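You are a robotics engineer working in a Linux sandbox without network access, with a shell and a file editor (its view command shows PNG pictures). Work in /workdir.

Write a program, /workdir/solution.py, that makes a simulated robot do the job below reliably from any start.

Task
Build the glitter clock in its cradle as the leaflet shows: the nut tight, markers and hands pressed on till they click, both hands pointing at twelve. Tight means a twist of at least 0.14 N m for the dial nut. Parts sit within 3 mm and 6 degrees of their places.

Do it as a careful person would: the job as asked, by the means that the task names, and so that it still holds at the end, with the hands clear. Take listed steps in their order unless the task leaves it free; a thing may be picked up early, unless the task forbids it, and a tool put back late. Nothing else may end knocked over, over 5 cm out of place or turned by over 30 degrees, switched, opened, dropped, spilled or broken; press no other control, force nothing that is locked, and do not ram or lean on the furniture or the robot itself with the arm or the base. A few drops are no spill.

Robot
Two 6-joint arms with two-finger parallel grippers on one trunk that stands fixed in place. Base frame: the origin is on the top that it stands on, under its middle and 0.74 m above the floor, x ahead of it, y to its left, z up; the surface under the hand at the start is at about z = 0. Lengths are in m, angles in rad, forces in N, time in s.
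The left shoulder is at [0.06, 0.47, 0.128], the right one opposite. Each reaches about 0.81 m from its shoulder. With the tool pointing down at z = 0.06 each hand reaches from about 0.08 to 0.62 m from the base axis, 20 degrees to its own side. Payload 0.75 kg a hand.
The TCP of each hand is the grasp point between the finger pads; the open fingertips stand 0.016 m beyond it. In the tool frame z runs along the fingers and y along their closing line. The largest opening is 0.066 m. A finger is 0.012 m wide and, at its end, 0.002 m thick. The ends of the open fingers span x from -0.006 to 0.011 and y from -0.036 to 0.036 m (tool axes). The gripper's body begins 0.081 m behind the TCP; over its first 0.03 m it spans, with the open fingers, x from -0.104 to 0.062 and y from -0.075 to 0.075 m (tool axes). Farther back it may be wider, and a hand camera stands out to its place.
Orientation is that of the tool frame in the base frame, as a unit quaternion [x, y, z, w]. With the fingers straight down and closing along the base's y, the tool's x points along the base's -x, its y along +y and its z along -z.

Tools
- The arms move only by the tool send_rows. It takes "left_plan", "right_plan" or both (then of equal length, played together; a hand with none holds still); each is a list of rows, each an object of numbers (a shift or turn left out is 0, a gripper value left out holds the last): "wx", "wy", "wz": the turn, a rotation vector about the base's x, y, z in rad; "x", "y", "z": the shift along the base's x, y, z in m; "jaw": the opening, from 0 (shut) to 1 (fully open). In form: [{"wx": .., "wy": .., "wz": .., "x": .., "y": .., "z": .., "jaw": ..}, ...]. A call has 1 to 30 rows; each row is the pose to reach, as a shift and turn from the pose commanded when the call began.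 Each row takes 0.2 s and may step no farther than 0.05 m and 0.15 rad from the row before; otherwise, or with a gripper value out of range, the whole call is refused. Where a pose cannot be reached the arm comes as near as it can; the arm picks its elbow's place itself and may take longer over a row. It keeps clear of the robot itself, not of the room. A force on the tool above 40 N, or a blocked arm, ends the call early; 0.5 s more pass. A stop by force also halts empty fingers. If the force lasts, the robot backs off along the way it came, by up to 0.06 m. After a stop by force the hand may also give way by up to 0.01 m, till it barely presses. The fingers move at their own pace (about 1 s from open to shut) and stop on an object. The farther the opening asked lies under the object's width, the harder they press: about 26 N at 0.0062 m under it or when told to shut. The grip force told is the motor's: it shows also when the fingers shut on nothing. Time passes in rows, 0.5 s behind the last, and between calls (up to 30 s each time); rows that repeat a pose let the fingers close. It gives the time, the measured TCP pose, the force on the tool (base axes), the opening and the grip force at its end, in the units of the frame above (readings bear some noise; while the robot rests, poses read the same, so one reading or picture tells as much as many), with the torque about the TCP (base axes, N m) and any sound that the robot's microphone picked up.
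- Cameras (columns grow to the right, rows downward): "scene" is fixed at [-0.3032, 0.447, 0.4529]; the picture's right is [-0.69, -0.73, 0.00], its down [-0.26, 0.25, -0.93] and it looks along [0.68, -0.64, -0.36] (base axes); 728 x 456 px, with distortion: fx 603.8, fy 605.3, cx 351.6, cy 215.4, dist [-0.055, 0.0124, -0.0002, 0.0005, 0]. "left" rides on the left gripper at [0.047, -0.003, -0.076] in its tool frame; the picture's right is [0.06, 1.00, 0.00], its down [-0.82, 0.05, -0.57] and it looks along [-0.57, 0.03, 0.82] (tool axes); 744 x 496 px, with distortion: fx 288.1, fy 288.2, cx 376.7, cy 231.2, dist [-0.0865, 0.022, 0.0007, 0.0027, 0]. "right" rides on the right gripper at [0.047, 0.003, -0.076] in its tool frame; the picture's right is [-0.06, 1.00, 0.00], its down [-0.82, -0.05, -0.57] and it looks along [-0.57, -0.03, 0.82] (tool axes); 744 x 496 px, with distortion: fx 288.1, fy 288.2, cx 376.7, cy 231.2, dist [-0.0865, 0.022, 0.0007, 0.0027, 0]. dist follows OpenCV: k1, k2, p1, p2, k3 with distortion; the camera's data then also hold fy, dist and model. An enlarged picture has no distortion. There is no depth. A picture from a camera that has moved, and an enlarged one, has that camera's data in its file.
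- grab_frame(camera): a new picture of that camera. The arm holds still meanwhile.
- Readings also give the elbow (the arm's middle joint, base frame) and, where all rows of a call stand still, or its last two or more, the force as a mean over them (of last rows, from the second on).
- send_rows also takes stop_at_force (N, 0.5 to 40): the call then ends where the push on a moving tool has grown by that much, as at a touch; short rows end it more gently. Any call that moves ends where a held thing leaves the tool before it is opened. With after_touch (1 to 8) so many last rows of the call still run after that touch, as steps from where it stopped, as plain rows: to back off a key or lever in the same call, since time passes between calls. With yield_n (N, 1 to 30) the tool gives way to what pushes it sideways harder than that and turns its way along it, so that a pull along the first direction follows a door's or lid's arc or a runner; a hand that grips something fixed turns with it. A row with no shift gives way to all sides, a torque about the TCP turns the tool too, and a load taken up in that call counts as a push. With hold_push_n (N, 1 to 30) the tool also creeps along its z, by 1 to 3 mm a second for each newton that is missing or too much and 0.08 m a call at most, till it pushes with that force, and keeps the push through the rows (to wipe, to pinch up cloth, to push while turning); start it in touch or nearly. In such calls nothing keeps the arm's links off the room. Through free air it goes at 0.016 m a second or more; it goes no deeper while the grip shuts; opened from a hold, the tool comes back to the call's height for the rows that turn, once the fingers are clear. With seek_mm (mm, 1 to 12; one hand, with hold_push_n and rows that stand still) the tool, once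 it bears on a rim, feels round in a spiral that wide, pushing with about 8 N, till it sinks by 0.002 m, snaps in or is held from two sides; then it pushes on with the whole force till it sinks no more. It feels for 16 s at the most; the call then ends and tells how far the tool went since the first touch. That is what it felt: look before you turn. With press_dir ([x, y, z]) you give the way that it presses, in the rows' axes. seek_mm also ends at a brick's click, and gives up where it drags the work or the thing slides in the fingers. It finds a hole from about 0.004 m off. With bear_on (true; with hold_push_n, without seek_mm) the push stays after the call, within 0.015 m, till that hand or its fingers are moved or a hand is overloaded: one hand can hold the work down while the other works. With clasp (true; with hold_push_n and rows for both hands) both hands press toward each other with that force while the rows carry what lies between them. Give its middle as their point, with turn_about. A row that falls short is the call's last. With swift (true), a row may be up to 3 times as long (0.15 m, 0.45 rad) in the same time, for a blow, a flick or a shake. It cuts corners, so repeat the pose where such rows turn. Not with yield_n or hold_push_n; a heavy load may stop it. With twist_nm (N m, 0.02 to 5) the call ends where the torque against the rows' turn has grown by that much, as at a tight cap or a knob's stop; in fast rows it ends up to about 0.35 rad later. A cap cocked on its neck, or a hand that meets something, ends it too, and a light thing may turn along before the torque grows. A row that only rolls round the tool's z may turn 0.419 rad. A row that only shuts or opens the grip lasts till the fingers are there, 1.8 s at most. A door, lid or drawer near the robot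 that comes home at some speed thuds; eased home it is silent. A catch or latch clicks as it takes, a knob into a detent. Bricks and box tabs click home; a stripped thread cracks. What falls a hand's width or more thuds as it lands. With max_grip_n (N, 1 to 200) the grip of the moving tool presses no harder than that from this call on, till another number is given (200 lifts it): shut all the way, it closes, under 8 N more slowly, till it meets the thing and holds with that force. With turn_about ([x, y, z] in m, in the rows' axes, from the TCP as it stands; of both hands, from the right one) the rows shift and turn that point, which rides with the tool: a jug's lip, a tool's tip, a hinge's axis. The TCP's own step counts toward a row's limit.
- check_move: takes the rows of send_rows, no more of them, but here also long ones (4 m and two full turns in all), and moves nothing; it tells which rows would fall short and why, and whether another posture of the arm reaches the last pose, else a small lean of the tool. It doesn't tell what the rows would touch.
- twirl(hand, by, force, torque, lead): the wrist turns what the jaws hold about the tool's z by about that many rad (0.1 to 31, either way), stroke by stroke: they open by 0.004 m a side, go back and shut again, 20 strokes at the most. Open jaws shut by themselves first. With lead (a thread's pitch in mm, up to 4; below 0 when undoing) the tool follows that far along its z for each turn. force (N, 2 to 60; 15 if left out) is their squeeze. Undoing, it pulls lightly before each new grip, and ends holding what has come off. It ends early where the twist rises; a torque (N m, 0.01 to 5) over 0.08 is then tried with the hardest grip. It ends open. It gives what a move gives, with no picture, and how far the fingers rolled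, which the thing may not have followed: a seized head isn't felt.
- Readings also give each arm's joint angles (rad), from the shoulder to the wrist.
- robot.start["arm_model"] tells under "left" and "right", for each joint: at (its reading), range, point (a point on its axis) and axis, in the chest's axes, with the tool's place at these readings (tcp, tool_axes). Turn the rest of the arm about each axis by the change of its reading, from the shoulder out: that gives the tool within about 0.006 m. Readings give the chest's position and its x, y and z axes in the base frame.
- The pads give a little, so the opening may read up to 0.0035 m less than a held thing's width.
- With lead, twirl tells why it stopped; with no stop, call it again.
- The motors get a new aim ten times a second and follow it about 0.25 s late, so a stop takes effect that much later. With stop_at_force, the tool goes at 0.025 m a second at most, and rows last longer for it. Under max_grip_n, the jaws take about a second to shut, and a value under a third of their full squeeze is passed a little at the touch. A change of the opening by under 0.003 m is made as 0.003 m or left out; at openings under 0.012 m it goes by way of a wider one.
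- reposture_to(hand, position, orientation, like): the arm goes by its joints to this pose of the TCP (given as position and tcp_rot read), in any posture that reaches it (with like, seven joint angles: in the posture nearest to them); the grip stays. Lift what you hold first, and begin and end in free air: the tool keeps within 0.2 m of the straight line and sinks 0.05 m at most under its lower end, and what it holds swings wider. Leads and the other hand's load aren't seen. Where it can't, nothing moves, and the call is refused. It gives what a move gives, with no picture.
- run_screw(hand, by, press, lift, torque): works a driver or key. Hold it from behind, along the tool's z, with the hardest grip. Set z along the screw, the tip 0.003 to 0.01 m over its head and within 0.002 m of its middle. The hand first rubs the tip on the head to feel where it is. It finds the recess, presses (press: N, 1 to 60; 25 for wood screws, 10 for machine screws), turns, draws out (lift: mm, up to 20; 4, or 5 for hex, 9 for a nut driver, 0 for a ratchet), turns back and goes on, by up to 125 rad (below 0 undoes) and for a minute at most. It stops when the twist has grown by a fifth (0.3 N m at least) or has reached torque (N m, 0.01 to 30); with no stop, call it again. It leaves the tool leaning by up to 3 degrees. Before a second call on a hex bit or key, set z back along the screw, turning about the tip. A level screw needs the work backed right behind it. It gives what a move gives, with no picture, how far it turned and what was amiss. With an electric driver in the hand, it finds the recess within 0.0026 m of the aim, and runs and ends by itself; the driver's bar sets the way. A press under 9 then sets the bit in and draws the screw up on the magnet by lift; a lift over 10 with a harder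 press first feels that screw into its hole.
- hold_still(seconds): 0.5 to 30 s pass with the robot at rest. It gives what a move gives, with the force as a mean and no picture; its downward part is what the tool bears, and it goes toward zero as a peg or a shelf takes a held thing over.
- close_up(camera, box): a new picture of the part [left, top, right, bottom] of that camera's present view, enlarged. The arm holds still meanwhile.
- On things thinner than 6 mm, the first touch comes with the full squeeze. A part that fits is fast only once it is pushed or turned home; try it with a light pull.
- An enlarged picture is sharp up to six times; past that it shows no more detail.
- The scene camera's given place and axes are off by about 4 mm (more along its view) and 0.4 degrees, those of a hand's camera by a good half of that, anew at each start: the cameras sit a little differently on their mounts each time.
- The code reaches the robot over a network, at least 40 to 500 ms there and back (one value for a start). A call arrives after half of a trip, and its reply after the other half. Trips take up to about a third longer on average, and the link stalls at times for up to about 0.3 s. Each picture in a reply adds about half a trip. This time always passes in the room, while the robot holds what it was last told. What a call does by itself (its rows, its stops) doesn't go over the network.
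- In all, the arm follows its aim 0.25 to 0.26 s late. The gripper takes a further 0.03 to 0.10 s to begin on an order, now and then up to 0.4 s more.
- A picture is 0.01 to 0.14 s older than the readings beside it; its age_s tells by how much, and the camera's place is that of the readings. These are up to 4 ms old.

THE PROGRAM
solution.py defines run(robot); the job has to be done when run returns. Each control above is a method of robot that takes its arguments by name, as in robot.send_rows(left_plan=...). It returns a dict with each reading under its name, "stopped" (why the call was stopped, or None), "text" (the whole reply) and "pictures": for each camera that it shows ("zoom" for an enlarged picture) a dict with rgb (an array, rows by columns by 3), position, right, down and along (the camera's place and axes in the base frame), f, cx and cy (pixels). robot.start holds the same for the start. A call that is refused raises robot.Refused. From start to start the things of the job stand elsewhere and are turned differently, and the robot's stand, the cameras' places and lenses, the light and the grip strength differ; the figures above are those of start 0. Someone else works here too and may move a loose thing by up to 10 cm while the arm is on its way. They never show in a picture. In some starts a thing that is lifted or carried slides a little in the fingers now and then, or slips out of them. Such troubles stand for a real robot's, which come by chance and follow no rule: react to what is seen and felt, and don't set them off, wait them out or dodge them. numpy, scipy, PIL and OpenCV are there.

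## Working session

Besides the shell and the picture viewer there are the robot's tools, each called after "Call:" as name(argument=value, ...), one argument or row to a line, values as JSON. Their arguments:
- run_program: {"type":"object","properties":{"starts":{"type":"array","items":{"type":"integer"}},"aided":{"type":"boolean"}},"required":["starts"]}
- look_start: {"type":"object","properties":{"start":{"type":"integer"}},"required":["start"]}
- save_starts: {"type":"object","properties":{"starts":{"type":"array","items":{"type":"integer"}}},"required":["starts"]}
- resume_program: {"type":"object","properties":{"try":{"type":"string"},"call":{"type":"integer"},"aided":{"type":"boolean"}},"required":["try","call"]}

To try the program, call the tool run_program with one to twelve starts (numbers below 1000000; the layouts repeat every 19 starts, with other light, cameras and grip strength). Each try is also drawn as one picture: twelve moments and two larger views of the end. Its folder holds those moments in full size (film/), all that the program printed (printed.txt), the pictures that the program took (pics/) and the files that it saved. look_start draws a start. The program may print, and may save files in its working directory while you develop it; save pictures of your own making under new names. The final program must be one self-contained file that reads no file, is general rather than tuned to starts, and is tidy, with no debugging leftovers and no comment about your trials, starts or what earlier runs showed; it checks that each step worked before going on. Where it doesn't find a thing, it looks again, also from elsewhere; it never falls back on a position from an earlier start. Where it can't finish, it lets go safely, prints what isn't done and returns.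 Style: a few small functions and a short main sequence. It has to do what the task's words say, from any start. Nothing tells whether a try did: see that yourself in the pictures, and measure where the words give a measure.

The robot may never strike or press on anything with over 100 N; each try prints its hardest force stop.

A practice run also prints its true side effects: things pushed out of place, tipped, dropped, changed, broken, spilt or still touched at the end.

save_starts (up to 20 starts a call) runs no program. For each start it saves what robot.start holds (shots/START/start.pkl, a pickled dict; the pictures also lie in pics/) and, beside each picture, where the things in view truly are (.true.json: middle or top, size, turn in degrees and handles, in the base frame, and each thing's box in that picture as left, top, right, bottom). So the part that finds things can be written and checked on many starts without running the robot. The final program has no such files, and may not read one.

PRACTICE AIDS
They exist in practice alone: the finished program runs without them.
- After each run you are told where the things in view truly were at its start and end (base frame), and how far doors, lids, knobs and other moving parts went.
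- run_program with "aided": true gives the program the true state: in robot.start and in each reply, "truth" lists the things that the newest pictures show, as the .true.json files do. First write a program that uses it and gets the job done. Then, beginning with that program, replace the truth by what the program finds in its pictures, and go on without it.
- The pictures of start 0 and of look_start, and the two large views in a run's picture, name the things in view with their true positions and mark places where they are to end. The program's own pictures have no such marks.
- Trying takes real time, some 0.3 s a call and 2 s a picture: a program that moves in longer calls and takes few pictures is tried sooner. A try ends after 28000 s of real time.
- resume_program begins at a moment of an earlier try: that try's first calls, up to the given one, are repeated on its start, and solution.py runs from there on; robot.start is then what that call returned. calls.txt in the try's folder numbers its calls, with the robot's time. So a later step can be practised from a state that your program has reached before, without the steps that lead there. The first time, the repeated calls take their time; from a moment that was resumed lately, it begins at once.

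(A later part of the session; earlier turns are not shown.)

Call:
run_program(
  starts=[45,47,38,49,44,48,41,42],
  aided=true,
)

```text
start 45: the program ran to its end; ended at 1499 s after 770 calls; force stops 0; side effects: none; picture: runs/067_start45/film.png
truly, at the start (base frame, m): clock cradle middle [0.368, -0.194, 0.021], turned -90.0 degrees; clock movement middle [0.196, -0.216, 0.024], turned 93.0 degrees; glitter clock dial middle [0.323, -0.382, 0.05], turned -93.0 degrees; dial nut middle [0.481, -0.098, 0.005], turned 26.0 degrees; small hour marker middle [0.189, -0.051, 0.007], turned 157.0 degrees; small hour marker middle [0.308, 0.034, 0.012], turned -90.0 degrees; large hour marker middle [0.308, 0.079, 0.012], turned -90.0 degrees; small hour marker middle [0.353, 0.034, 0.012], turned -90.0 degrees; small hour marker middle [0.263, -0.011, 0.012], turned -90.0 degrees; large hour marker middle [0.261, -0.159, 0.008], turned 175.0 degrees; small hour marker middle [0.206, -0.141, 0.007], turned 97.0 degrees; small hour marker middle [0.308, -0.011, 0.012], turned -90.0 degrees; large hour marker middle [0.264, -0.106, 0.008], turned -171.0 degrees; small hour marker middle [0.443, 0.093, 0.007], turned -154.0 degrees; small hour marker middle [0.413, -0.044, 0.007], turned 131.0 degrees; large hour marker middle [0.144, -0.057, 0.008], turned -40.0 degrees
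truly, at the end (base frame, m): clock cradle middle [0.368, -0.194, 0.021], turned -90.0 degrees; clock movement middle [0.373, -0.194, 0.053], turned -90.0 degrees; glitter clock dial middle [0.368, -0.193, 0.047], turned -91.0 degrees; dial nut middle [0.368, -0.194, 0.061], turned -92.0 degrees; small hour marker middle [0.189, -0.051, 0.007], turned 157.0 degrees; small hour marker middle [0.308, 0.034, 0.012], turned -90.0 degrees; large hour marker middle [0.369, -0.127, 0.055], turned 164.0 degrees; small hour marker middle [0.353, 0.034, 0.012], turned -90.0 degrees; small hour marker middle [0.263, -0.011, 0.012], turned -90.0 degrees; large hour marker middle [0.434, -0.194, 0.055], turned -61.0 degrees; small hour marker middle [0.206, -0.141, 0.007], turned 97.0 degrees; small hour marker middle [0.308, -0.011, 0.012], turned -90.0 degrees; large hour marker middle [0.367, -0.259, 0.055], turned 152.0 degrees; small hour marker middle [0.443, 0.093, 0.007], turned -154.0 degrees; small hour marker middle [0.413, -0.044, 0.007], turned 131.0 degrees; large hour marker middle [0.302, -0.193, 0.055], turned -25.0 degrees
Trouble with the hour hand: the hour hand has slipped out of the fingers
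Trouble with the hour hand: no hour hand is to be seen
Trouble with the hour hand: no hour hand is to be seen
Trouble with the hour hand: no hour hand is to be seen
Trouble with the hour hand: no hour hand is to be seen
Trouble with the hour hand: the hour hand has not clicked

start 47: the program ran to its end; ended at 1395 s after 714 calls; force stops 0; side effects: none; picture: runs/067_start47/film.png
truly, at the start (base frame, m): clock cradle middle [0.406, -0.217, 0.021], turned 64.0 degrees; clock movement middle [0.24, -0.389, 0.024], turned 173.0 degrees; glitter clock dial middle [0.388, -0.481, 0.05], turned -83.0 degrees; dial nut middle [0.455, -0.046, 0.005], turned 125.0 degrees; small hour marker middle [0.263, 0.078, 0.012], turned -90.0 degrees; small hour marker middle [0.308, 0.033, 0.012], turned -90.0 degrees; large hour marker middle [0.308, 0.078, 0.012], turned -90.0 degrees; small hour marker middle [0.353, 0.033, 0.012], turned -90.0 degrees; small hour marker middle [0.263, -0.012, 0.012], turned -90.0 degrees; large hour marker middle [0.308, -0.057, 0.012], turned -90.0 degrees; small hour marker middle [0.284, -0.188, 0.007], turned 105.0 degrees; small hour marker middle [0.308, -0.012, 0.012], turned -90.0 degrees; large hour marker middle [0.353, -0.012, 0.012], turned -90.0 degrees; small hour marker middle [0.41, 0.08, 0.007], turned 122.0 degrees; small hour marker middle [0.353, -0.057, 0.012], turned -90.0 degrees; large hour marker middle [0.263, 0.033, 0.012], turned -90.0 degrees
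truly, at the end (base frame, m): clock cradle middle [0.405, -0.219, 0.021], turned 64.0 degrees; clock movement middle [0.401, -0.217, 0.053], turned 64.0 degrees; glitter clock dial middle [0.405, -0.219, 0.047], turned 63.0 degrees; dial nut middle [0.405, -0.219, 0.061], turned 146.0 degrees; small hour marker middle [0.263, 0.079, 0.012], turned -90.0 degrees; small hour marker middle [0.308, 0.034, 0.012], turned -90.0 degrees; large hour marker middle [0.375, -0.278, 0.055], turned -62.0 degrees; small hour marker middle [0.353, 0.034, 0.012], turned -90.0 degrees; small hour marker middle [0.263, -0.011, 0.012], turned -90.0 degrees; large hour marker middle [0.346, -0.189, 0.055], turned -122.0 degrees; small hour marker middle [0.284, -0.188, 0.007], turned 105.0 degrees; small hour marker middle [0.308, -0.011, 0.012], turned -90.0 degrees; large hour marker middle [0.464, -0.249, 0.055], turned -83.0 degrees; small hour marker middle [0.41, 0.08, 0.007], turned 122.0 degrees; small hour marker middle [0.353, -0.056, 0.012], turned -90.0 degrees; large hour marker middle [0.435, -0.16, 0.055], turned 117.0 degrees
Trouble with the hour hand: the hour hand has slipped out of the fingers
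Trouble with the hour hand: the hour hand has not clicked
Trouble with the hour hand: the fingers did not get hold of the hour hand
Trouble with the hour hand: no hour hand is to be seen
Trouble with the hour hand: no hour hand is to be seen
Trouble with the hour hand: no hour hand is to be seen

start 38: the program ran to its end; ended at 2170 s after 1044 calls; force stops 1, the hardest at 41 N; side effects: none; picture: runs/067_start38/film.png
truly, at the start (base frame, m): clock cradle middle [0.404, -0.241, 0.021], turned -178.0 degrees; clock movement middle [0.113, -0.256, 0.024], turned -76.0 degrees; glitter clock dial middle [0.408, -0.454, 0.05], turned -84.0 degrees; dial nut middle [0.437, -0.04, 0.005], turned -122.0 degrees; small hour marker middle [0.192, 0.111, 0.007], turned 105.0 degrees; small hour marker middle [0.308, 0.033, 0.012], turned -90.0 degrees; large hour marker middle [0.308, 0.078, 0.012], turned -90.0 degrees; small hour marker middle [0.353, 0.033, 0.012], turned -90.0 degrees; small hour marker middle [0.263, -0.012, 0.012], turned -90.0 degrees; large hour marker middle [0.308, -0.057, 0.012], turned -90.0 degrees; small hour marker middle [0.236, -0.134, 0.007], turned 20.0 degrees; small hour marker middle [0.308, -0.012, 0.012], turned -90.0 degrees; large hour marker middle [0.317, -0.142, 0.008], turned 90.0 degrees; small hour marker middle [0.482, 0.024, 0.007], turned -17.0 degrees; small hour marker middle [0.278, -0.198, 0.007], turned -131.0 degrees; large hour marker middle [0.113, -0.051, 0.008], turned 40.0 degrees
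truly, at the end (base frame, m): clock cradle middle [0.401, -0.24, 0.021], turned -177.0 degrees; clock movement middle [0.401, -0.245, 0.053], turned -177.0 degrees; glitter clock dial middle [0.401, -0.24, 0.047], turned -177.0 degrees; dial nut middle [0.401, -0.24, 0.061], turned -18.0 degrees; small hour marker middle [0.192, 0.111, 0.007], turned 105.0 degrees; small hour marker middle [0.307, 0.033, 0.012], turned -90.0 degrees; large hour marker middle [0.467, -0.237, 0.055], turned -98.0 degrees; small hour marker middle [0.352, 0.032, 0.012], turned -90.0 degrees; small hour marker middle [0.262, -0.012, 0.012], turned -90.0 degrees; large hour marker middle [0.398, -0.174, 0.055], turned 111.0 degrees; small hour marker middle [0.236, -0.134, 0.007], turned 20.0 degrees; small hour marker middle [0.307, -0.012, 0.012], turned -90.0 degrees; large hour marker middle [0.404, -0.306, 0.055], turned -162.0 degrees; small hour marker middle [0.482, 0.024, 0.007], turned -17.0 degrees; small hour marker middle [0.278, -0.198, 0.007], turned -131.0 degrees; large hour marker middle [0.335, -0.243, 0.055], turned 36.0 degrees
Trouble with the hour hand: the hour hand has slipped out of the fingers
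Trouble with the hour hand: the hour hand has not clicked
Trouble with the hour hand: the fingers did not get hold of the hour hand
Trouble with the hour hand: the hour hand has not clicked
Trouble with the hour hand: the hour hand has not clicked
Trouble with the hour hand: the hour hand has not clicked

start 49: the program ran to its end; ended at 1927 s after 1061 calls; force stops 0; side effects: none; picture: runs/067_start49/film.png
truly, at the start (base frame, m): clock cradle middle [0.368, -0.194, 0.021], turned -90.0 degrees; clock movement middle [0.207, -0.298, 0.024], turned 171.0 degrees; glitter clock dial middle [0.389, -0.427, 0.05], turned -95.0 degrees; dial nut middle [0.419, -0.083, 0.005], turned -99.0 degrees; small hour marker middle [0.131, 0.056, 0.007], turned -178.0 degrees; small hour marker middle [0.308, 0.033, 0.012], turned -90.0 degrees; large hour marker middle [0.308, 0.078, 0.012], turned -90.0 degrees; small hour marker middle [0.353, 0.033, 0.012], turned -90.0 degrees; small hour marker middle [0.151, -0.015, 0.007], turned 36.0 degrees; large hour marker middle [0.308, -0.057, 0.012], turned -90.0 degrees; small hour marker middle [0.293, -0.036, 0.015], turned 40.0 degrees; large hour marker middle [0.399, 0.011, 0.008], turned -82.0 degrees; small hour marker middle [0.353, 0.078, 0.012], turned -90.0 degrees; small hour marker middle [0.353, -0.057, 0.012], turned -90.0 degrees; large hour marker middle [0.101, -0.042, 0.008], turned 153.0 degrees; hour hand middle [0.447, -0.012, 0.004], turned -156.0 degrees
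truly, at the end (base frame, m): clock cradle middle [0.366, -0.194, 0.021], turned -90.0 degrees; clock movement middle [0.372, -0.193, 0.053], turned -90.0 degrees; glitter clock dial middle [0.366, -0.193, 0.047], turned -90.0 degrees; dial nut middle [0.367, -0.193, 0.061], turned 106.0 degrees; small hour marker middle [0.131, 0.056, 0.007], turned -178.0 degrees; small hour marker middle [0.308, 0.033, 0.012], turned -90.0 degrees; large hour marker middle [0.366, -0.127, 0.055], turned -135.0 degrees; small hour marker middle [0.353, 0.033, 0.012], turned -90.0 degrees; small hour marker middle [0.151, -0.015, 0.007], turned 36.0 degrees; large hour marker middle [0.366, -0.259, 0.055], turned 164.0 degrees; small hour marker middle [0.127, -0.145, 0.007], turned -74.0 degrees; small hour marker middle [0.293, -0.036, 0.015], turned 40.0 degrees; large hour marker middle [0.3, -0.193, 0.055], turned -110.0 degrees; small hour marker middle [0.353, 0.078, 0.012], turned -90.0 degrees; small hour marker middle [0.353, -0.057, 0.012], turned -90.0 degrees; large hour marker middle [0.432, -0.193, 0.055], turned -99.0 degrees
Trouble with the hour hand: the hour hand has slipped out of the fingers
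Trouble with the hour hand: the hour hand has not clicked
Trouble with the hour hand: the hour hand has not clicked
Trouble with the hour hand: the hour hand has not clicked
Trouble with the hour hand: the hour hand has not clicked
Trouble with the hour hand: the hour hand has not clicked

start 44: the program ran to its end; ended at 1723 s after 835 calls; force stops 0; side effects: none; picture: runs/067_start44/film.png
truly, at the start (base frame, m): clock cradle middle [0.268, -0.194, 0.021], turned -90.0 degrees; clock movement middle [0.171, -0.347, 0.024], turned -84.0 degrees; glitter clock dial middle [0.332, -0.414, 0.05], turned -89.0 degrees; dial nut middle [0.376, -0.106, 0.005], turned 87.0 degrees; small hour marker middle [0.168, 0.054, 0.012], turned -85.0 degrees; small hour marker middle [0.217, 0.013, 0.012], turned -85.0 degrees; large hour marker middle [0.213, 0.058, 0.012], turned -85.0 degrees; small hour marker middle [0.262, 0.017, 0.012], turned -85.0 degrees; small hour marker middle [0.176, -0.036, 0.012], turned -85.0 degrees; large hour marker middle [0.225, -0.076, 0.012], turned -85.0 degrees; small hour marker middle [0.132, -0.153, 0.007], turned 132.0 degrees; small hour marker middle [0.221, -0.032, 0.012], turned -85.0 degrees; large hour marker middle [0.266, -0.027, 0.012], turned -85.0 degrees; small hour marker middle [0.258, 0.062, 0.012], turned -85.0 degrees; small hour marker middle [0.145, -0.203, 0.007], turned 43.0 degrees; large hour marker middle [0.172, 0.009, 0.012], turned -85.0 degrees
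truly, at the end (base frame, m): clock cradle middle [0.273, -0.183, 0.021], turned 27.0 degrees; clock movement middle [0.271, -0.178, 0.053], turned 26.0 degrees; glitter clock dial middle [0.273, -0.183, 0.047], turned 27.0 degrees; dial nut middle [0.376, -0.106, 0.005], turned 87.0 degrees; small hour marker middle [0.167, 0.058, 0.012], turned -83.0 degrees; small hour marker middle [0.217, 0.018, 0.012], turned -83.0 degrees; large hour marker middle [0.212, 0.063, 0.012], turned -83.0 degrees; small hour marker middle [0.262, 0.024, 0.012], turned -83.0 degrees; small hour marker middle [0.178, -0.031, 0.012], turned -83.0 degrees; large hour marker middle [0.228, -0.071, 0.012], turned -83.0 degrees; small hour marker middle [0.132, -0.153, 0.007], turned 132.0 degrees; small hour marker middle [0.223, -0.026, 0.012], turned -83.0 degrees; large hour marker middle [0.267, -0.02, 0.012], turned -83.0 degrees; small hour marker middle [0.256, 0.069, 0.012], turned -83.0 degrees; small hour marker middle [0.145, -0.203, 0.007], turned 43.0 degrees; large hour marker middle [0.173, 0.013, 0.012], turned -83.0 degrees
Trouble with the hour hand: the hour hand is not seen to point at twelve
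Trouble with the hour hand: the hour hand is not seen to point at twelve
Trouble with the hour hand: the hour hand is not seen to point at twelve
Trouble with the hour hand: the hour hand is not seen to point at twelve
Trouble with the hour hand: the hour hand is not seen to point at twelve
Trouble with the hour hand: the hour hand is not seen to point at twelve

start 48: the program ran to its end; ended at 1640 s after 806 calls; force stops 0; side effects: none; picture: runs/067_start48/film.png
truly, at the start (base frame, m): clock cradle middle [0.334, -0.226, 0.021], turned -78.0 degrees; clock movement middle [0.13, -0.27, 0.024], turned 152.0 degrees; glitter clock dial middle [0.293, -0.423, 0.05], turned -95.0 degrees; dial nut middle [0.37, -0.06, 0.005], turned 30.0 degrees; small hour marker middle [0.163, 0.079, 0.012], turned -90.0 degrees; small hour marker middle [0.208, 0.034, 0.012], turned -90.0 degrees; large hour marker middle [0.208, 0.079, 0.012], turned -90.0 degrees; small hour marker middle [0.331, 0.081, 0.007], turned 170.0 degrees; small hour marker middle [0.163, -0.011, 0.012], turned -90.0 degrees; large hour marker middle [0.208, -0.056, 0.012], turned -90.0 degrees; small hour marker middle [0.209, -0.171, 0.007], turned -72.0 degrees; small hour marker middle [0.208, -0.011, 0.012], turned -90.0 degrees; large hour marker middle [0.309, -0.048, 0.008], turned -48.0 degrees; small hour marker middle [0.253, 0.079, 0.012], turned -90.0 degrees; small hour marker middle [0.219, -0.118, 0.007], turned 111.0 degrees; large hour marker middle [0.103, 0.041, 0.008], turned 109.0 degrees
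truly, at the end (base frame, m): clock cradle middle [0.333, -0.227, 0.021], turned -79.0 degrees; clock movement middle [0.338, -0.226, 0.053], turned -79.0 degrees; glitter clock dial middle [0.333, -0.226, 0.047], turned -80.0 degrees; dial nut middle [0.37, -0.06, 0.005], turned 30.0 degrees; small hour marker middle [0.163, 0.079, 0.012], turned -90.0 degrees; small hour marker middle [0.208, 0.034, 0.012], turned -90.0 degrees; large hour marker middle [0.208, 0.079, 0.012], turned -90.0 degrees; small hour marker middle [0.331, 0.081, 0.007], turned 170.0 degrees; small hour marker middle [0.163, -0.011, 0.012], turned -90.0 degrees; large hour marker middle [0.208, -0.056, 0.012], turned -90.0 degrees; small hour marker middle [0.209, -0.171, 0.007], turned -72.0 degrees; small hour marker middle [0.208, -0.011, 0.012], turned -90.0 degrees; large hour marker middle [0.309, -0.048, 0.008], turned -48.0 degrees; small hour marker middle [0.253, 0.079, 0.012], turned -90.0 degrees; small hour marker middle [0.219, -0.118, 0.007], turned 111.0 degrees; large hour marker middle [0.103, 0.041, 0.008], turned 109.0 degrees
Trouble with the hour hand: the hour hand is not seen to point at twelve
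Trouble with the hour hand: the hour hand is not seen to point at twelve
Trouble with the hour hand: the hour hand is not seen to point at twelve
Trouble with the hour hand: the hour hand is not seen to point at twelve
Trouble with the hour hand: the hour hand is not seen to point at twelve
Trouble with the hour hand: the hour hand is not seen to point at twelve

start 41: the program ran to its end; ended at 1667 s after 808 calls; force stops 0; side effects: none; picture: runs/067_start41/film.png
truly, at the start (base frame, m): clock cradle middle [0.318, -0.244, 0.021], turned -90.0 degrees; clock movement middle [0.063, -0.315, 0.024], turned -67.0 degrees; glitter clock dial middle [0.263, -0.446, 0.05], turned -98.0 degrees; dial nut middle [0.447, -0.2, 0.005], turned -179.0 degrees; small hour marker middle [0.181, 0.022, 0.007], turned 83.0 degrees; small hour marker middle [0.257, -0.01, 0.012], turned -91.0 degrees; large hour marker middle [0.258, 0.035, 0.012], turned -91.0 degrees; small hour marker middle [0.341, -0.019, 0.007], turned 115.0 degrees; small hour marker middle [0.212, -0.054, 0.012], turned -91.0 degrees; large hour marker middle [0.168, -0.192, 0.008], turned 9.0 degrees; small hour marker middle [0.153, -0.231, 0.007], turned 65.0 degrees; small hour marker middle [0.257, -0.055, 0.012], turned -91.0 degrees; large hour marker middle [0.302, -0.055, 0.012], turned -91.0 degrees; small hour marker middle [0.303, 0.035, 0.012], turned -91.0 degrees; small hour marker middle [0.343, -0.148, 0.007], turned -113.0 degrees; large hour marker middle [0.212, -0.009, 0.012], turned -91.0 degrees
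truly, at the end (base frame, m): clock cradle middle [0.318, -0.236, 0.021], turned -81.0 degrees; clock movement middle [0.323, -0.235, 0.053], turned -81.0 degrees; glitter clock dial middle [0.318, -0.236, 0.047], turned -80.0 degrees; dial nut middle [0.447, -0.2, 0.005], turned -179.0 degrees; small hour marker middle [0.181, 0.022, 0.007], turned 83.0 degrees; small hour marker middle [0.257, -0.01, 0.012], turned -91.0 degrees; large hour marker middle [0.258, 0.035, 0.012], turned -91.0 degrees; small hour marker middle [0.341, -0.019, 0.007], turned 115.0 degrees; small hour marker middle [0.212, -0.054, 0.012], turned -91.0 degrees; large hour marker middle [0.168, -0.192, 0.008], turned 9.0 degrees; small hour marker middle [0.153, -0.231, 0.007], turned 65.0 degrees; small hour marker middle [0.257, -0.055, 0.012], turned -91.0 degrees; large hour marker middle [0.302, -0.055, 0.012], turned -91.0 degrees; small hour marker middle [0.303, 0.035, 0.012], turned -91.0 degrees; small hour marker middle [0.343, -0.148, 0.007], turned -113.0 degrees; large hour marker middle [0.212, -0.009, 0.012], turned -91.0 degrees
Trouble with the hour hand: the hour hand is not seen to point at twelve
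Trouble with the hour hand: the hour hand is not seen to point at twelve
Trouble with the hour hand: the hour hand is not seen to point at twelve
Trouble with the hour hand: the hour hand is not seen to point at twelve
Trouble with the hour hand: the hour hand is not seen to point at twelve
Trouble with the hour hand: the hour hand is not seen to point at twelve

start 42: the program ran to its end; ended at 1948 s after 802 calls; force stops 0; side effects: none; picture: runs/067_start42/film.png
truly, at the start (base frame, m): clock cradle middle [0.379, -0.234, 0.021], turned -104.0 degrees; clock movement middle [0.198, -0.255, 0.024], turned -63.0 degrees; glitter clock dial middle [0.42, -0.422, 0.05], turned -85.0 degrees; dial nut middle [0.456, -0.083, 0.005], turned -92.0 degrees; small hour marker middle [0.088, 0.029, 0.007], turned 68.0 degrees; small hour marker middle [0.308, 0.034, 0.012], turned -90.0 degrees; large hour marker middle [0.308, 0.079, 0.012], turned -90.0 degrees; small hour marker middle [0.476, -0.042, 0.007], turned -105.0 degrees; small hour marker middle [0.263, -0.011, 0.012], turned -90.0 degrees; large hour marker middle [0.308, -0.056, 0.012], turned -90.0 degrees; small hour marker middle [0.164, -0.171, 0.007], turned -105.0 degrees; small hour marker middle [0.308, -0.011, 0.012], turned -90.0 degrees; large hour marker middle [0.416, -0.109, 0.008], turned -4.0 degrees; small hour marker middle [0.353, 0.079, 0.012], turned -90.0 degrees; small hour marker middle [0.38, -0.122, 0.007], turned -173.0 degrees; large hour marker middle [0.12, -0.035, 0.008], turned -131.0 degrees
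truly, at the end (base frame, m): clock cradle middle [0.377, -0.23, 0.021], turned 156.0 degrees; clock movement middle [0.375, -0.235, 0.053], turned 157.0 degrees; glitter clock dial middle [0.377, -0.23, 0.047], turned 156.0 degrees; dial nut middle [0.456, -0.083, 0.005], turned -92.0 degrees; small hour marker middle [0.088, 0.029, 0.007], turned 68.0 degrees; small hour marker middle [0.308, 0.034, 0.012], turned -90.0 degrees; large hour marker middle [0.308, 0.079, 0.012], turned -90.0 degrees; small hour marker middle [0.476, -0.042, 0.007], turned -105.0 degrees; small hour marker middle [0.263, -0.011, 0.012], turned -90.0 degrees; large hour marker middle [0.308, -0.056, 0.012], turned -90.0 degrees; small hour marker middle [0.164, -0.171, 0.007], turned -105.0 degrees; small hour marker middle [0.308, -0.011, 0.012], turned -90.0 degrees; large hour marker middle [0.416, -0.109, 0.008], turned -4.0 degrees; small hour marker middle [0.353, 0.079, 0.012], turned -90.0 degrees; small hour marker middle [0.38, -0.122, 0.007], turned -173.0 degrees; large hour marker middle [0.12, -0.035, 0.008], turned -131.0 degrees
Trouble with the hour hand: the hour hand is not seen to point at twelve
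Trouble with the hour hand: the hour hand is not seen to point at twelve
Trouble with the hour hand: the hour hand is not seen to point at twelve
Trouble with the hour hand: the hour hand is not seen to point at twelve
Trouble with the hour hand: the hour hand is not seen to point at twelve
Trouble with the hour hand: the hour hand is not seen to point at twelve
```

```bash
cd /workdir; for s in 44 48 41 42; do echo "== $s"; grep -E "pointing|heard|measured dial|WRONG|stopped" runs/067_start$s/log.txt | cut -c1-90 | head -16; done; sed -n '/WRONG/,/TROUBLE/p' runs/067_start48/log.txt | grep -v "  pic" | head -24 | cut -c1-120
```

```text
== 44
  measured dial [332.3 -415.8  45.1] -89.7 0.99
  [177 send_rows] None ['heard: snap']
WRONG 40
  pointing 39.7
  measured dial [268.1 -193.2  41.8] -100.7 0.91
  pointing 39.1
  measured dial [268.2 -193.7  41.2] -112.1 0.83
  pointing 39.0
  measured dial [268.1 -193.4  42.0] -125.5 0.89
  pointing 39.1
  measured dial [267.0 -192.8  41.7] -137.6 0.89
  pointing 40.1
  measured dial [266.8 -192.3  42.1] -151.7 0.87
  pointing 39.2
  measured dial [268.5 -190.5  41.7] -163.7 0.89
  pointing 39.0
== 48
  measured dial [288.0 -418.9  44.4] -94.7 0.87
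  [176 send_rows] None ['heard: snap']
WRONG 7
  pointing 7.4
  measured dial [325.7 -222.2  41.6] -77.7 0.92
  pointing 7.5
  measured dial [325.4 -221.5  41.8] -77.7 0.91
  pointing 7.3
  measured dial [325.6 -221.4  41.6] -78.2 0.86
  pointing 7.4
  measured dial [325.7 -221.3  41.8] -78.6 0.74
  pointing 8.0
  measured dial [325.5 -221.4  42.0] -78.5 0.93
  pointing 8.1
  measured dial [325.6 -221.9  42.2] -78.6 0.93
  pointing 8.3
== 41
  measured dial [258.2 -443.1  45.1] -97.5 0.97
  [171 send_rows] None ['heard: snap']
WRONG -12
  pointing -12.2
  measured dial [312.0 -238.9  42.0] -89.4 0.89
  pointing -12.6
  measured dial [312.2 -238.5  41.8] -89.0 0.88
  pointing -12.4
  measured dial [312.2 -238.3  42.4] -89.3 0.92
  pointing -12.3
  measured dial [312.2 -238.2  42.2] -88.7 0.84
  pointing -12.3
  measured dial [311.8 -238.7  42.3] -88.8 0.9
  pointing -12.2
  measured dial [312.0 -238.1  42.6] -88.1 0.91
  pointing -12.3
== 42
  measured dial [419.6 -418.4  45.3] -84.8 0.97
  [154 send_rows] None ['heard: snap']
WRONG -50
  pointing -50.5
  measured dial [377.7 -228.7  42.1] -101.0 0.92
  pointing -49.8
  measured dial [379.1 -227.3  42.1] -87.0 0.92
  pointing -48.7
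  measured dial [379.5 -227.1  42.5] -85.7 0.88
  pointing -48.8
  measured dial [379.6 -227.0  42.0] -84.9 0.91
  pointing -49.1
  measured dial [380.7 -225.8  42.2] -79.1 0.91
  pointing -48.9
  measured dial [380.5 -225.8  42.1] -60.4 0.91
  pointing -48.7
WRONG 7
STEP the hour hand 0 t 333.0 call 178
  inspected hour hand [  0.1   1.1  -0.3   7.6   5.6   6.9] 0.82
  pointing 7.4
  plan hour hand right 0.0 0.0
   hover [ -0.2   0.7   0.2  -1.7  -1.4   1.1] 0.96
   down [  0.2  -1.1  -0.4   1.3  -1.4  -1.7]
   gripped 0.0147 [  0.3  -0.2  -0.2   5.7  -2.7   0.3]
   hold [ -0.1   0.3  -0.1   4.3   0.4   1.4] 0.93 0.0147
  measured dial [325.7 -222.2  41.6] -77.7 0.92
  inspected hour hand [ -0.1   0.5   0.3   1.7   1.9 130.4] 0.89
  pointing 7.5
  plan hour hand right 0.0 0.0
   hover [ -0.2   0.6   0.2  -0.9  -1.6   1.4] 0.95
   down [ -0.1   1.2   1.6   4.3  -0.3  -0.8]
   gripped 0.0147 [  0.5   0.7   1.7   2.9  -4.6  -0.9]
   hold [ -0.4  -0.3   0.2   2.3  -6.9 -17.6] 0.87 0.0147
  measured dial [325.4 -221.5  41.8] -77.7 0.91
  inspected hour hand [  0.2   0.1   0.4  -1.7   0.1 127.9] 0.93
  pointing 7.3
  plan hour hand right 0.0 0.0
   hover [  0.1   0.0   0.2  -1.5  -0.0   0.8] 0.93
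   down [  0.1  -0.9  -0.4  -2.6  -2.9   2.8]
   gripped 0.0147 [  0.0  -0.6  -0.3  -2.7  -2.9   2.8]
```

```bash
cd /workdir; for s in 45 47 38 49; do echo "== $s"; sed -n '/INDUCED/,$p' runs/067_start$s/log.txt | grep -E "examined (.*hand|unknown)|INDUCED|TROUBLE|STEP|gripped|stopped" | cut -c1-110 | head -22; done
```

```text
== 45
INDUCED DROP hour hand [412.4 -122.2  94.3]
TROUBLE the hour hand the hour hand has slipped out of the fingers
STEP the hour hand 1 t 610.3 call 328
TROUBLE the hour hand no hour hand is to be seen
STEP the hour hand 2 t 832.4 call 446
TROUBLE the hour hand no hour hand is to be seen
STEP the hour hand 3 t 886.4 call 475
TROUBLE the hour hand no hour hand is to be seen
STEP the hour hand 4 t 944.0 call 504
TROUBLE the hour hand no hour hand is to be seen
STEP the hour hand 5 t 1022.1 call 540
  examined unknown [322.4 -86.7   8.0] 0 0.25
  examined unknown [401.9 -251.0  60.7] 0 0.21
  examined overturned hour hand [444.9 -109.4   4.6] -55 0.5
   gripped 0.0148 [  0.6   0.3   0.9  -0.2  -1.5   3.6]
  examined overturned hour hand [482.8 -339.1   5.2] -158 0.6
   gripped 0.0148 [  0.9  -0.5   2.3  -0.6  -2.9   0.2]
  examined overturned hour hand [486.1 -335.5   4.5] 7 0.55
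   gripped 0.0146 [  0.8   0.3   3.1   3.5  -5.5   2.8]
  examined overturned hour hand [460.7 -382.6   4.9] -179 0.54
   gripped 0.0148 [ -0.5   0.5   0.2   2.0  -1.3   1.6]
  examined hour hand [526.2 -434.0   4.6] -153 0.8
== 47
INDUCED DROP hour hand [181.1 -67.7  36.0]
TROUBLE the hour hand the hour hand has slipped out of the fingers
STEP the hour hand 1 t 719.4 call 373
  examined hour hand [176.9 -45.6   4.6] 78 0.63
   gripped 0.015 [ -0.1  -0.5   0.1  -3.3   2.5   1.1]
   gripped 0.015 [ -0.1  -0.2  -0.9   3.8   1.8   2.2]
   gripped 0.015 [ -0.6   0.4   0.3   1.4  -0.6   2.2]
   gripped 0.015 [  0.3   0.7  -0.2  -1.5   4.2  -1.9]
   gripped 0.015 [ -0.4  -0.2   0.7   1.0  -0.3   0.3]
TROUBLE the hour hand the hour hand has not clicked
STEP the hour hand 2 t 990.4 call 514
   gripped 0.0208 [ -0.6  -0.2  -0.7   1.7   0.8  -2.4]
TROUBLE the hour hand the fingers did not get hold of the hour hand
STEP the hour hand 3 t 1051.7 call 544
  examined unknown [638.5 -650.9   8.0] 0 0.13
  examined unknown [394.8 -207.2  60.3] 0 0.21
  examined unknown [539.6 -239.6   7.8] 0 0.25
TROUBLE the hour hand no hour hand is to be seen
STEP the hour hand 4 t 1263.9 call 654
  examined unknown [395.5 -208.3  60.2] 0 0.2
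TROUBLE the hour hand no hour hand is to be seen
STEP the hour hand 5 t 1354.3 call 696
== 38
INDUCED DROP hour hand [407.2 -187.3 108.0]
TROUBLE the hour hand the hour hand has slipped out of the fingers
STEP the hour hand 1 t 669.9 call 327
  examined edgewise (-1) hour hand [426.3 -27.7   7.6] -97 0.69
   gripped 0.0078 [  0.4   0.4   2.2   4.3  -3.7  -1.9]
  examined overturned hour hand [283.4 -124.4   4.5] 4 0.72
   gripped 0.0148 [ -0.0  -1.1  -0.4   0.1  -2.8  -0.1]
  examined hour hand [180.1 -88.9   3.5] -50 0.77
   gripped 0.0146 [ -0.2   0.2  -0.6  -1.7   0.7   1.1]
   gripped 0.0151 [ -0.5  -1.0   1.0  -4.3  -0.1   0.2]
   gripped 0.0151 [ -0.1  -0.1   0.1  -0.3   1.8   3.7]
   gripped 0.0148 [  0.4  -0.4   0.3   1.8  -0.0  -2.0]
   gripped 0.0151 [  0.2  -0.1  -0.3   0.5  -1.3  -2.8]
TROUBLE the hour hand the hour hand has not clicked
STEP the hour hand 2 t 1125.5 call 536
   gripped 0.0207 [ -1.0  -1.4  -0.7  -2.4   5.8   3.0]
TROUBLE the hour hand the fingers did not get hold of the hour hand
STEP the hour hand 3 t 1196.9 call 569
  examined unknown [546.2 -641.5   8.6] 0 0.24
  examined unknown [609.8 -641.1   7.7] 0 0.12
  examined hour hand [407.7 -252.0  69.4] -179 0.66
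   gripped 0.0151 [ -0.3  -0.3  -0.2   1.9   3.2  -2.2]
== 49
INDUCED DROP hour hand [396.9 -166.1  96.2]
TROUBLE the hour hand the hour hand has slipped out of the fingers
STEP the hour hand 1 t 608.8 call 336
  examined unknown [618.4 -652.4   7.7] 0 0.15
  examined hour hand [422.7 -148.4  56.8] -105 0.96
   gripped 0.0148 [ -0.1  -0.0   0.8  -3.0  -4.6   3.6]
   gripped 0.0148 [  0.8   0.4   0.9   1.1  -3.1   0.9]
   gripped 0.0148 [ -0.5  -0.2  -0.4   0.5   0.6   2.9]
   gripped 0.0148 [  0.8   1.1   0.5   1.4  -0.8  -2.2]
   gripped 0.0148 [  0.2  -0.0   0.7  -1.4   0.4  -2.6]
TROUBLE the hour hand the hour hand has not clicked
STEP the hour hand 2 t 1014.1 call 561
   gripped 0.0144 [  0.8  -0.0   0.9   3.8  -4.2   0.5]
  examined hour hand [437.4 -340.4   4.7] -177 0.78
   gripped 0.0148 [  0.9  -0.4  -0.6   2.4   0.7  -0.5]
   gripped 0.0148 [ -0.2  -0.6   0.4   1.8   2.2  -1.5]
   gripped 0.0148 [ -0.2  -0.5   0.8   2.3   1.8  -0.1]
   gripped 0.0148 [ -0.2  -0.1   0.3  -2.0   1.4   2.9]
TROUBLE the hour hand the hour hand has not clicked
STEP the hour hand 3 t 1243.9 call 687
   gripped 0.0148 [  1.1   0.3   1.2   5.5  -2.7  -3.9]
  examined hour hand [217.3 -102.2   4.3] 20 0.88
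```

```bash
cd /workdir; cat dev/src/h_job.py; cat solution.py
```

```text
from g_skills import *  # DEV


# ---------------------------------------------------------------- fetching parts with both arms

PITCHES = range(-50, 51, 10)


def work_with(arm):
    """Get the other arm out of the way; the helping arm is calibrated on the tray when it is first needed."""
    park(arm.partner)
    if not arm.calibrated:
        arm.errors, tray = 0 * arm.errors, copy.copy(arm.scene.the(TRAY))
        look_round(arm)
        calibrate(arm, tray)
        offset = (arm.scene.the(TRAY).place - tray.place)[:2]
        log("  offset", offset * 1e3)  # DEV
        arm.errors[:2] += offset * (norm(offset) < 0.05)


def best_move(arm, builder, thing):
    """The best plan for putting a part where the builder can take it well; if need be, it stays on its side."""
    plans, kind = [], thing.shape.kind
    for shape in [kind] + [thing.shape] * (thing.shape in TOPPLED):
        goals, costs = free_places(arm, builder, thing, shape)
        for handle in [SHAFT] if kind is MOVEMENT else [None] + [HUB] * (shape in HANDS + OVERTURNED and shape is thing.shape):
            plans.append(plan(arm, thing, goals, costs + 3 * (arm is not builder), PITCHES, handle))
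    return min(filter(None, plans), key=lambda move: move.cost, default=None)


def bring_nearer(builder, thing):
    """Move a part with the arm that can do so more easily."""
    arm, move, other = builder, best_move(builder, builder, thing), best_move(builder.partner, builder, thing)
    if other and not (move and move.cost < other.cost):
        arm = builder.partner
        work_with(arm)
        (measure if thing.shape in BIG else examine)(arm, thing)
        move, thing.sure = thing.sure and thing.shape.kind in GRIPS and best_move(arm, builder, thing), False
    if move:
        take(arm, thing, move.grasp)
        return set_down(arm, move.grasp, move.goal)
    thing.setbacks, thing.sure = thing.setbacks + 1, False
    if thing.setbacks > 2:
        raise Trouble(f"the {thing.shape.name} cannot be gripped")


def fetch(arm, kind, base, seats):
    """Take a part of this kind in a grasp that suits one of its seats on the base; tells which."""
    for _ in range(8):
        work_with(arm)
        thing = locate(arm, kind) if kind in BIG else find(arm, kind) or comb(arm, kind)
        if thing is None:
            raise Trouble(f"no {kind.name} is to be seen")
        ready = thing.shape not in TOPPLED and (kind is DIAL or not thing.askew)
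        move = ready and plan(arm, thing, base.pose @ seats, 0, (-10, 0, 10), base=base)
        if move:
            take(arm, thing, move.grasp)
            return inv(base.pose) @ move.goal
        bring_nearer(arm, thing)
    raise Trouble(f"the {kind.name} cannot be brought within reach")


# ---------------------------------------------------------------- the steps of the leaflet

POCKET_FLOOR, DIAL_SEAT = 29.3 * MM, 12.7 * MM


def survey(arm):
    """Find the things on the table, and calibrate the arm on the dial."""
    def discover(shape, level):
        fit = spot_best(scene, pictures, shape, level)
        if fit is None:
            raise Trouble(f"the {shape.name} is not to be seen")
        log("  discovered", shape.name, to_vector(fit.pose) * 1e3, round(fit.match, 2))  # DEV
        scene.things.append(Thing(shape, levelled(fit.pose, level)))
        return scene.things[-1]

    scene, arm.errors, arm.calibrated, DIAL.pattern = arm.scene, 0 * arm.errors, False, None
    scene.things.clear()
    park(arm.partner)
    pictures = look_round(arm)
    dial = discover(DIAL, STAND.height)
    scene.chart(pictures, dial)
    learn_dial(arm, dial, calibrate(arm, dial))
    pictures = [arm.develop(picture.data) for picture in pictures]
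    scene.chart(pictures, dial)
    for shape in (CRADLE, MOVEMENT, TRAY):
        discover(shape, 0)
    for picture in pictures:
        notice(scene, picture)


def inspect(arm, thing):
    """The pose that a part which was just put down truly has."""
    pictures = []
    for yaw in CHANCE.uniform(-10, 10) + np.array([-55, 55]):
        look_at(arm, thing.middle, thing.shape.radius + 0.12, yaw * DEG, 30)
        pictures.append(arm.picture(thing.middle + (0, 0, thing.shape.height), thing.shape.radius + 0.01))
    guesses = thing.pose @ turns(45 if thing.shape in HANDS else 1)
    fit = best_fit(pictures, thing.shape, guesses, (3, 3, 3, 5, 5, 5), (6, 4, 2, 1, 0.5))
    log("  inspected", thing.shape.name, np.round(difference(fit.pose, thing.pose) * 1e3, 1), round(fit.match, 2))  # DEV
    thing.pose, thing.sure = fit.pose, fit.match > 0.25
    return fit.pose


def is_at(thing, frame, shift, turn):
    miss = difference(thing.pose, frame)
    log("  is_at", thing.shape.name, np.round(miss * 1e3, 1))  # DEV
    return thing.sure and norm(miss[:2]) < shift and abs(miss[2]) < 2.5 * MM and norm(miss[3:]) < turn


def fit_movement(arm):
    cradle, movement = locate(arm, CRADLE), arm.scene.the(MOVEMENT)
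    seat = fetch(arm, MOVEMENT, cradle, pose([(0, 0, POCKET_FLOOR)]))
    carry(arm, cradle.pose @ seat, 0.04)
    for _ in range(3):
        aim(arm, cradle, seat, (0.03, 0.012))
        if tip_in(arm, cradle.pose @ seat):
            break
    let_go(arm)
    inspect(arm, movement)
    if not is_at(movement, cradle.pose @ seat, 8 * MM, 4 * DEG):
        movement.pose, movement.sure, movement.askew = levelled(movement.pose, 0), False, True
        raise Trouble("the movement does not lie in its pocket")
    cradle.pose, movement.pose = levelled(movement.pose, 0), levelled(movement.pose, POCKET_FLOOR)
    cradle.fitted = movement.fitted = True


def glimpse(arm, movement):
    """Hold the dial beside the movement, to see past it where that is."""
    aside = pose(-1.45 * inv(arm.hold)[:3, 3] * (1, 1, 0))
    tools = raised(movement.pose, DIAL_SEAT + 0.05) @ turns(12) @ aside @ inv(arm.hold)
    costs = arm.awkwardness(tools, arm.width) + wrapped(np.arange(12) * np.pi / 6) ** 2
    if np.isfinite(costs.min()):
        arm.travel(tools[costs.argmin()], step=0.025)
        look_at_load(arm)
        sight(arm, movement, movement.middle, 0.05)


def fit_dial(arm):
    scene = arm.scene
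    movement, dial = scene.the(MOVEMENT), locate(arm, DIAL)
    if not movement.sure:
        scene.the(CRADLE).sure = False
        movement.sure = locate(arm, CRADLE).sure
    if dial.place[2] > 0.03 and not dial.askew:
        scene.stand.pose = levelled(dial.pose, 0)
    seat = fetch(arm, DIAL, movement, pose([(0, 0, DIAL_SEAT)]))
    glimpse(arm, movement)
    goal = movement.pose @ seat
    carry(arm, goal, 0.05)
    for _ in range(3):
        for height in (0.04, 0.033, 0.025):
            look_at_load(arm)
            arm.settle(raised(goal, height) @ inv(arm.hold), 0.6 * MM, 6)
        if arm.lower(goal @ inv(arm.hold)) < 4 * MM:
            break
    let_go(arm)
    inspect(arm, dial)
    if not is_at(dial, goal, 4 * MM, 4 * DEG):
        dial.sure, dial.askew = False, True
        raise Trouble("the dial does not lie on the movement")
    dial.pose, dial.fitted = levelled(dial.pose, POCKET_FLOOR + DIAL_SEAT), True
    for thing in (movement, scene.the(CRADLE)):
        thing.pose[:2, 3] = dial.place[:2]


def start_nut(arm):
    dial, (rim, rest) = locate(arm, DIAL), SEATS[NUT]
    seat = fetch(arm, NUT, dial, pose((0, 0, rest * MM)) @ turns(24))
    nut = arm.load
    carry(arm, dial.pose @ seat, (rim - rest + 25) * MM)
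    aim(arm, dial, seat, [(rim - rest + 20) * MM])
    if not any(insert(arm, dial, seat, tries) > (rim - rest - 3) * MM for tries in range(6)):
        raise Trouble("the nut does not go down the shaft")
    let_go(arm)
    nut.pose, nut.fitted = raised(dial.pose, FACE), True


def tighten_nut(arm):
    tighten(arm, locate(arm, DIAL), arm.scene.built_in(NUT))


def fit_marker(arm, hour):
    dial, kind = locate(arm, DIAL), SMALL if hour % 3 else LARGE
    click_in(arm, dial, fetch(arm, kind, dial, pose(MM * np.r_[socket_place(hour), SEATS[kind][1]]) @ turns(24)))


def fit_hand(arm, kind):
    """Press a hand on, see where it points, and turn it on its pin if that is not twelve."""
    dial, seat = locate(arm, DIAL), pose((0, 0, SEATS[kind][1] * MM))
    if not arm.scene.built_in(kind):
        click_in(arm, dial, fetch(arm, kind, dial, seat[None]))
    hand = arm.scene.built_in(kind)
    for tolerance in np.array([3, 3, 4, 5]) * DEG:
        goal = locate(arm, DIAL).pose @ seat
        error = heading(inv(goal) @ inspect(arm, hand))
        log("  pointing", round(error / DEG, 1))  # DEV
        hand.pose = goal @ spin(2, error * hand.sure)
        if hand.sure and abs(error) < tolerance:
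            return
        if hand.sure and turn_on_pin(arm, goal, hand):
            release(arm, dial, seat)
            dial.sure = False
    raise Trouble(f"the {kind.name} is not seen to point at twelve")


STEPS = [("finding the parts", survey), ("the movement", fit_movement), ("the dial", fit_dial),
         ("putting on the nut", start_nut), ("tightening the nut", tighten_nut),
         *[(f"the marker at {hour}", fit_marker, hour) for hour in (12, 3, 6, 9, 1, 2, 4, 5, 7, 8, 10, 11)],
         ("the hour hand", fit_hand, HOUR_HAND), ("the minute hand", fit_hand, MINUTE_HAND)]


# ---------------------------------------------------------------- the main sequence

def lift(arm):
    if arm.tool[2, 3] < 0.12:
        lifted = pose(np.outer((0.04, 0.03, 0.02, 0.01, 0), (0, 0, 1))) @ arm.tool
        arm.glide(lifted[arm.gap(arm.joints_for(lifted), arm.width).argmax()], step=0.006)


def put_aside(arm, builder):
    """Put the load on a free place in whatever attitude its grasp allows; the dial goes back on its stand."""
    thing = arm.load
    look_at_load(arm)
    places = [free_places(arm, builder, thing, shape) for shape in (thing.shape, *TOPPLED) if shape.kind is thing.shape]
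    goals, costs = map(np.concatenate, zip(*places))
    if thing.shape is DIAL:
        goals, costs = raised(arm.scene.stand.pose, STAND.height) @ turns(12), 0
    costs = costs + sum(arm.awkwardness(raised(goals, height) @ inv(arm.hold), GRIPS[thing.shape][2] * MM)
                        for height in (3 * MM, 0.025))
    if not np.isfinite(costs).any():
        raise Trouble(f"there is no place to put the {thing.shape.name} down")
    set_down(arm, inv(arm.hold), goals[costs.argmin()])


def recover(builder, thorough):
    """Lift the hands, look at the table afresh, and put down what is held."""
    lift(builder)
    lift(builder.partner)
    if builder.scene.the(TRAY) is None:
        return
    builder.scene.the(DIAL).sure = False
    arm = builder.partner if builder.partner.load else builder
    work_with(arm)
    search(arm)
    if arm.load:
        put_aside(arm, builder)
    elif thorough:
        work_with(builder.partner)
        search(builder.partner)
    work_with(builder)


def withdraw(builder):
    for arm in (builder.partner, builder):
        if arm.load:
            lift(arm)
            put_aside(arm, builder)
        park(arm)


def attempt(builder, name, step, *details):
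    """Carry out a step, starting it afresh after trouble; tells whether it is done."""
    for count in range(6):
        try:
            if count:
                recover(builder, count % 3 == 2)
            log("STEP", name, count, "t", builder.robot.t, "call", builder.robot.n)  # DEV
            step(builder, *details)
            return True
        except (Trouble, ValueError, cv2.error, builder.robot.Refused) as trouble:
            print(f"Trouble with {name}: {trouble}")
            isinstance(trouble, Trouble) or log(__import__("traceback").format_exc())  # DEV
            log("TROUBLE", name, trouble)  # DEV
    return False


def run(robot):
    scene = Scene()
    builder, helper = Arm(robot, "right", scene), Arm(robot, "left", scene)
    builder.partner, helper.partner = helper, builder
    for index, step in enumerate(STEPS):
        if not attempt(builder, *step):
            print("Not done:", ", ".join(name for name, *_ in STEPS[index:]))
            break
    attempt(builder, "clearing the hands", withdraw)
import sys; sys.path.insert(0,'/workdir/dev')
from x3 import *
cv2.setNumThreads(1); LIMIT[:]=1200,1500; quiet('settle')
def wrong(R,kind,a):
    dial=locate(R,DIAL); click_in(R,dial,fetch(R,kind,dial,(pose((0,0,SEATS[kind][1]*MM))@spin(2,a*DEG))[None])); log('WRONG',a)
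def run(robot):
    robot,st,R,L=begin(robot)
    W={44:(40,-8),48:(7,-30),41:(-12,60),42:(-50,5)}.get(START)
    DROPS[:]={45:[[HOUR_HAND,1,.6],[MINUTE_HAND,1,.8]],47:[[HOUR_HAND,1,.9],[MINUTE_HAND,1,.5]],38:[[HOUR_HAND,1,.5],[MINUTE_HAND,1,.95]],49:[[HOUR_HAND,1,.75],[MINUTE_HAND,1,.3]]}.get(START,[])
    for i in (0,1,2,17,18) if W else (0,1,2,3,5,6,7,8,17,18):
        if i>=17 and W: attempt(R,'wrong',wrong,HANDS[i-17],W[i-17])
        if not attempt(R,*STEPS[i]): log('FAILED',STEPS[i][0]); return
        st['done']=i+1; checkpoint(robot,f's{i:02d}',st)
    log('FINISHED',robot.t,robot.n)
```

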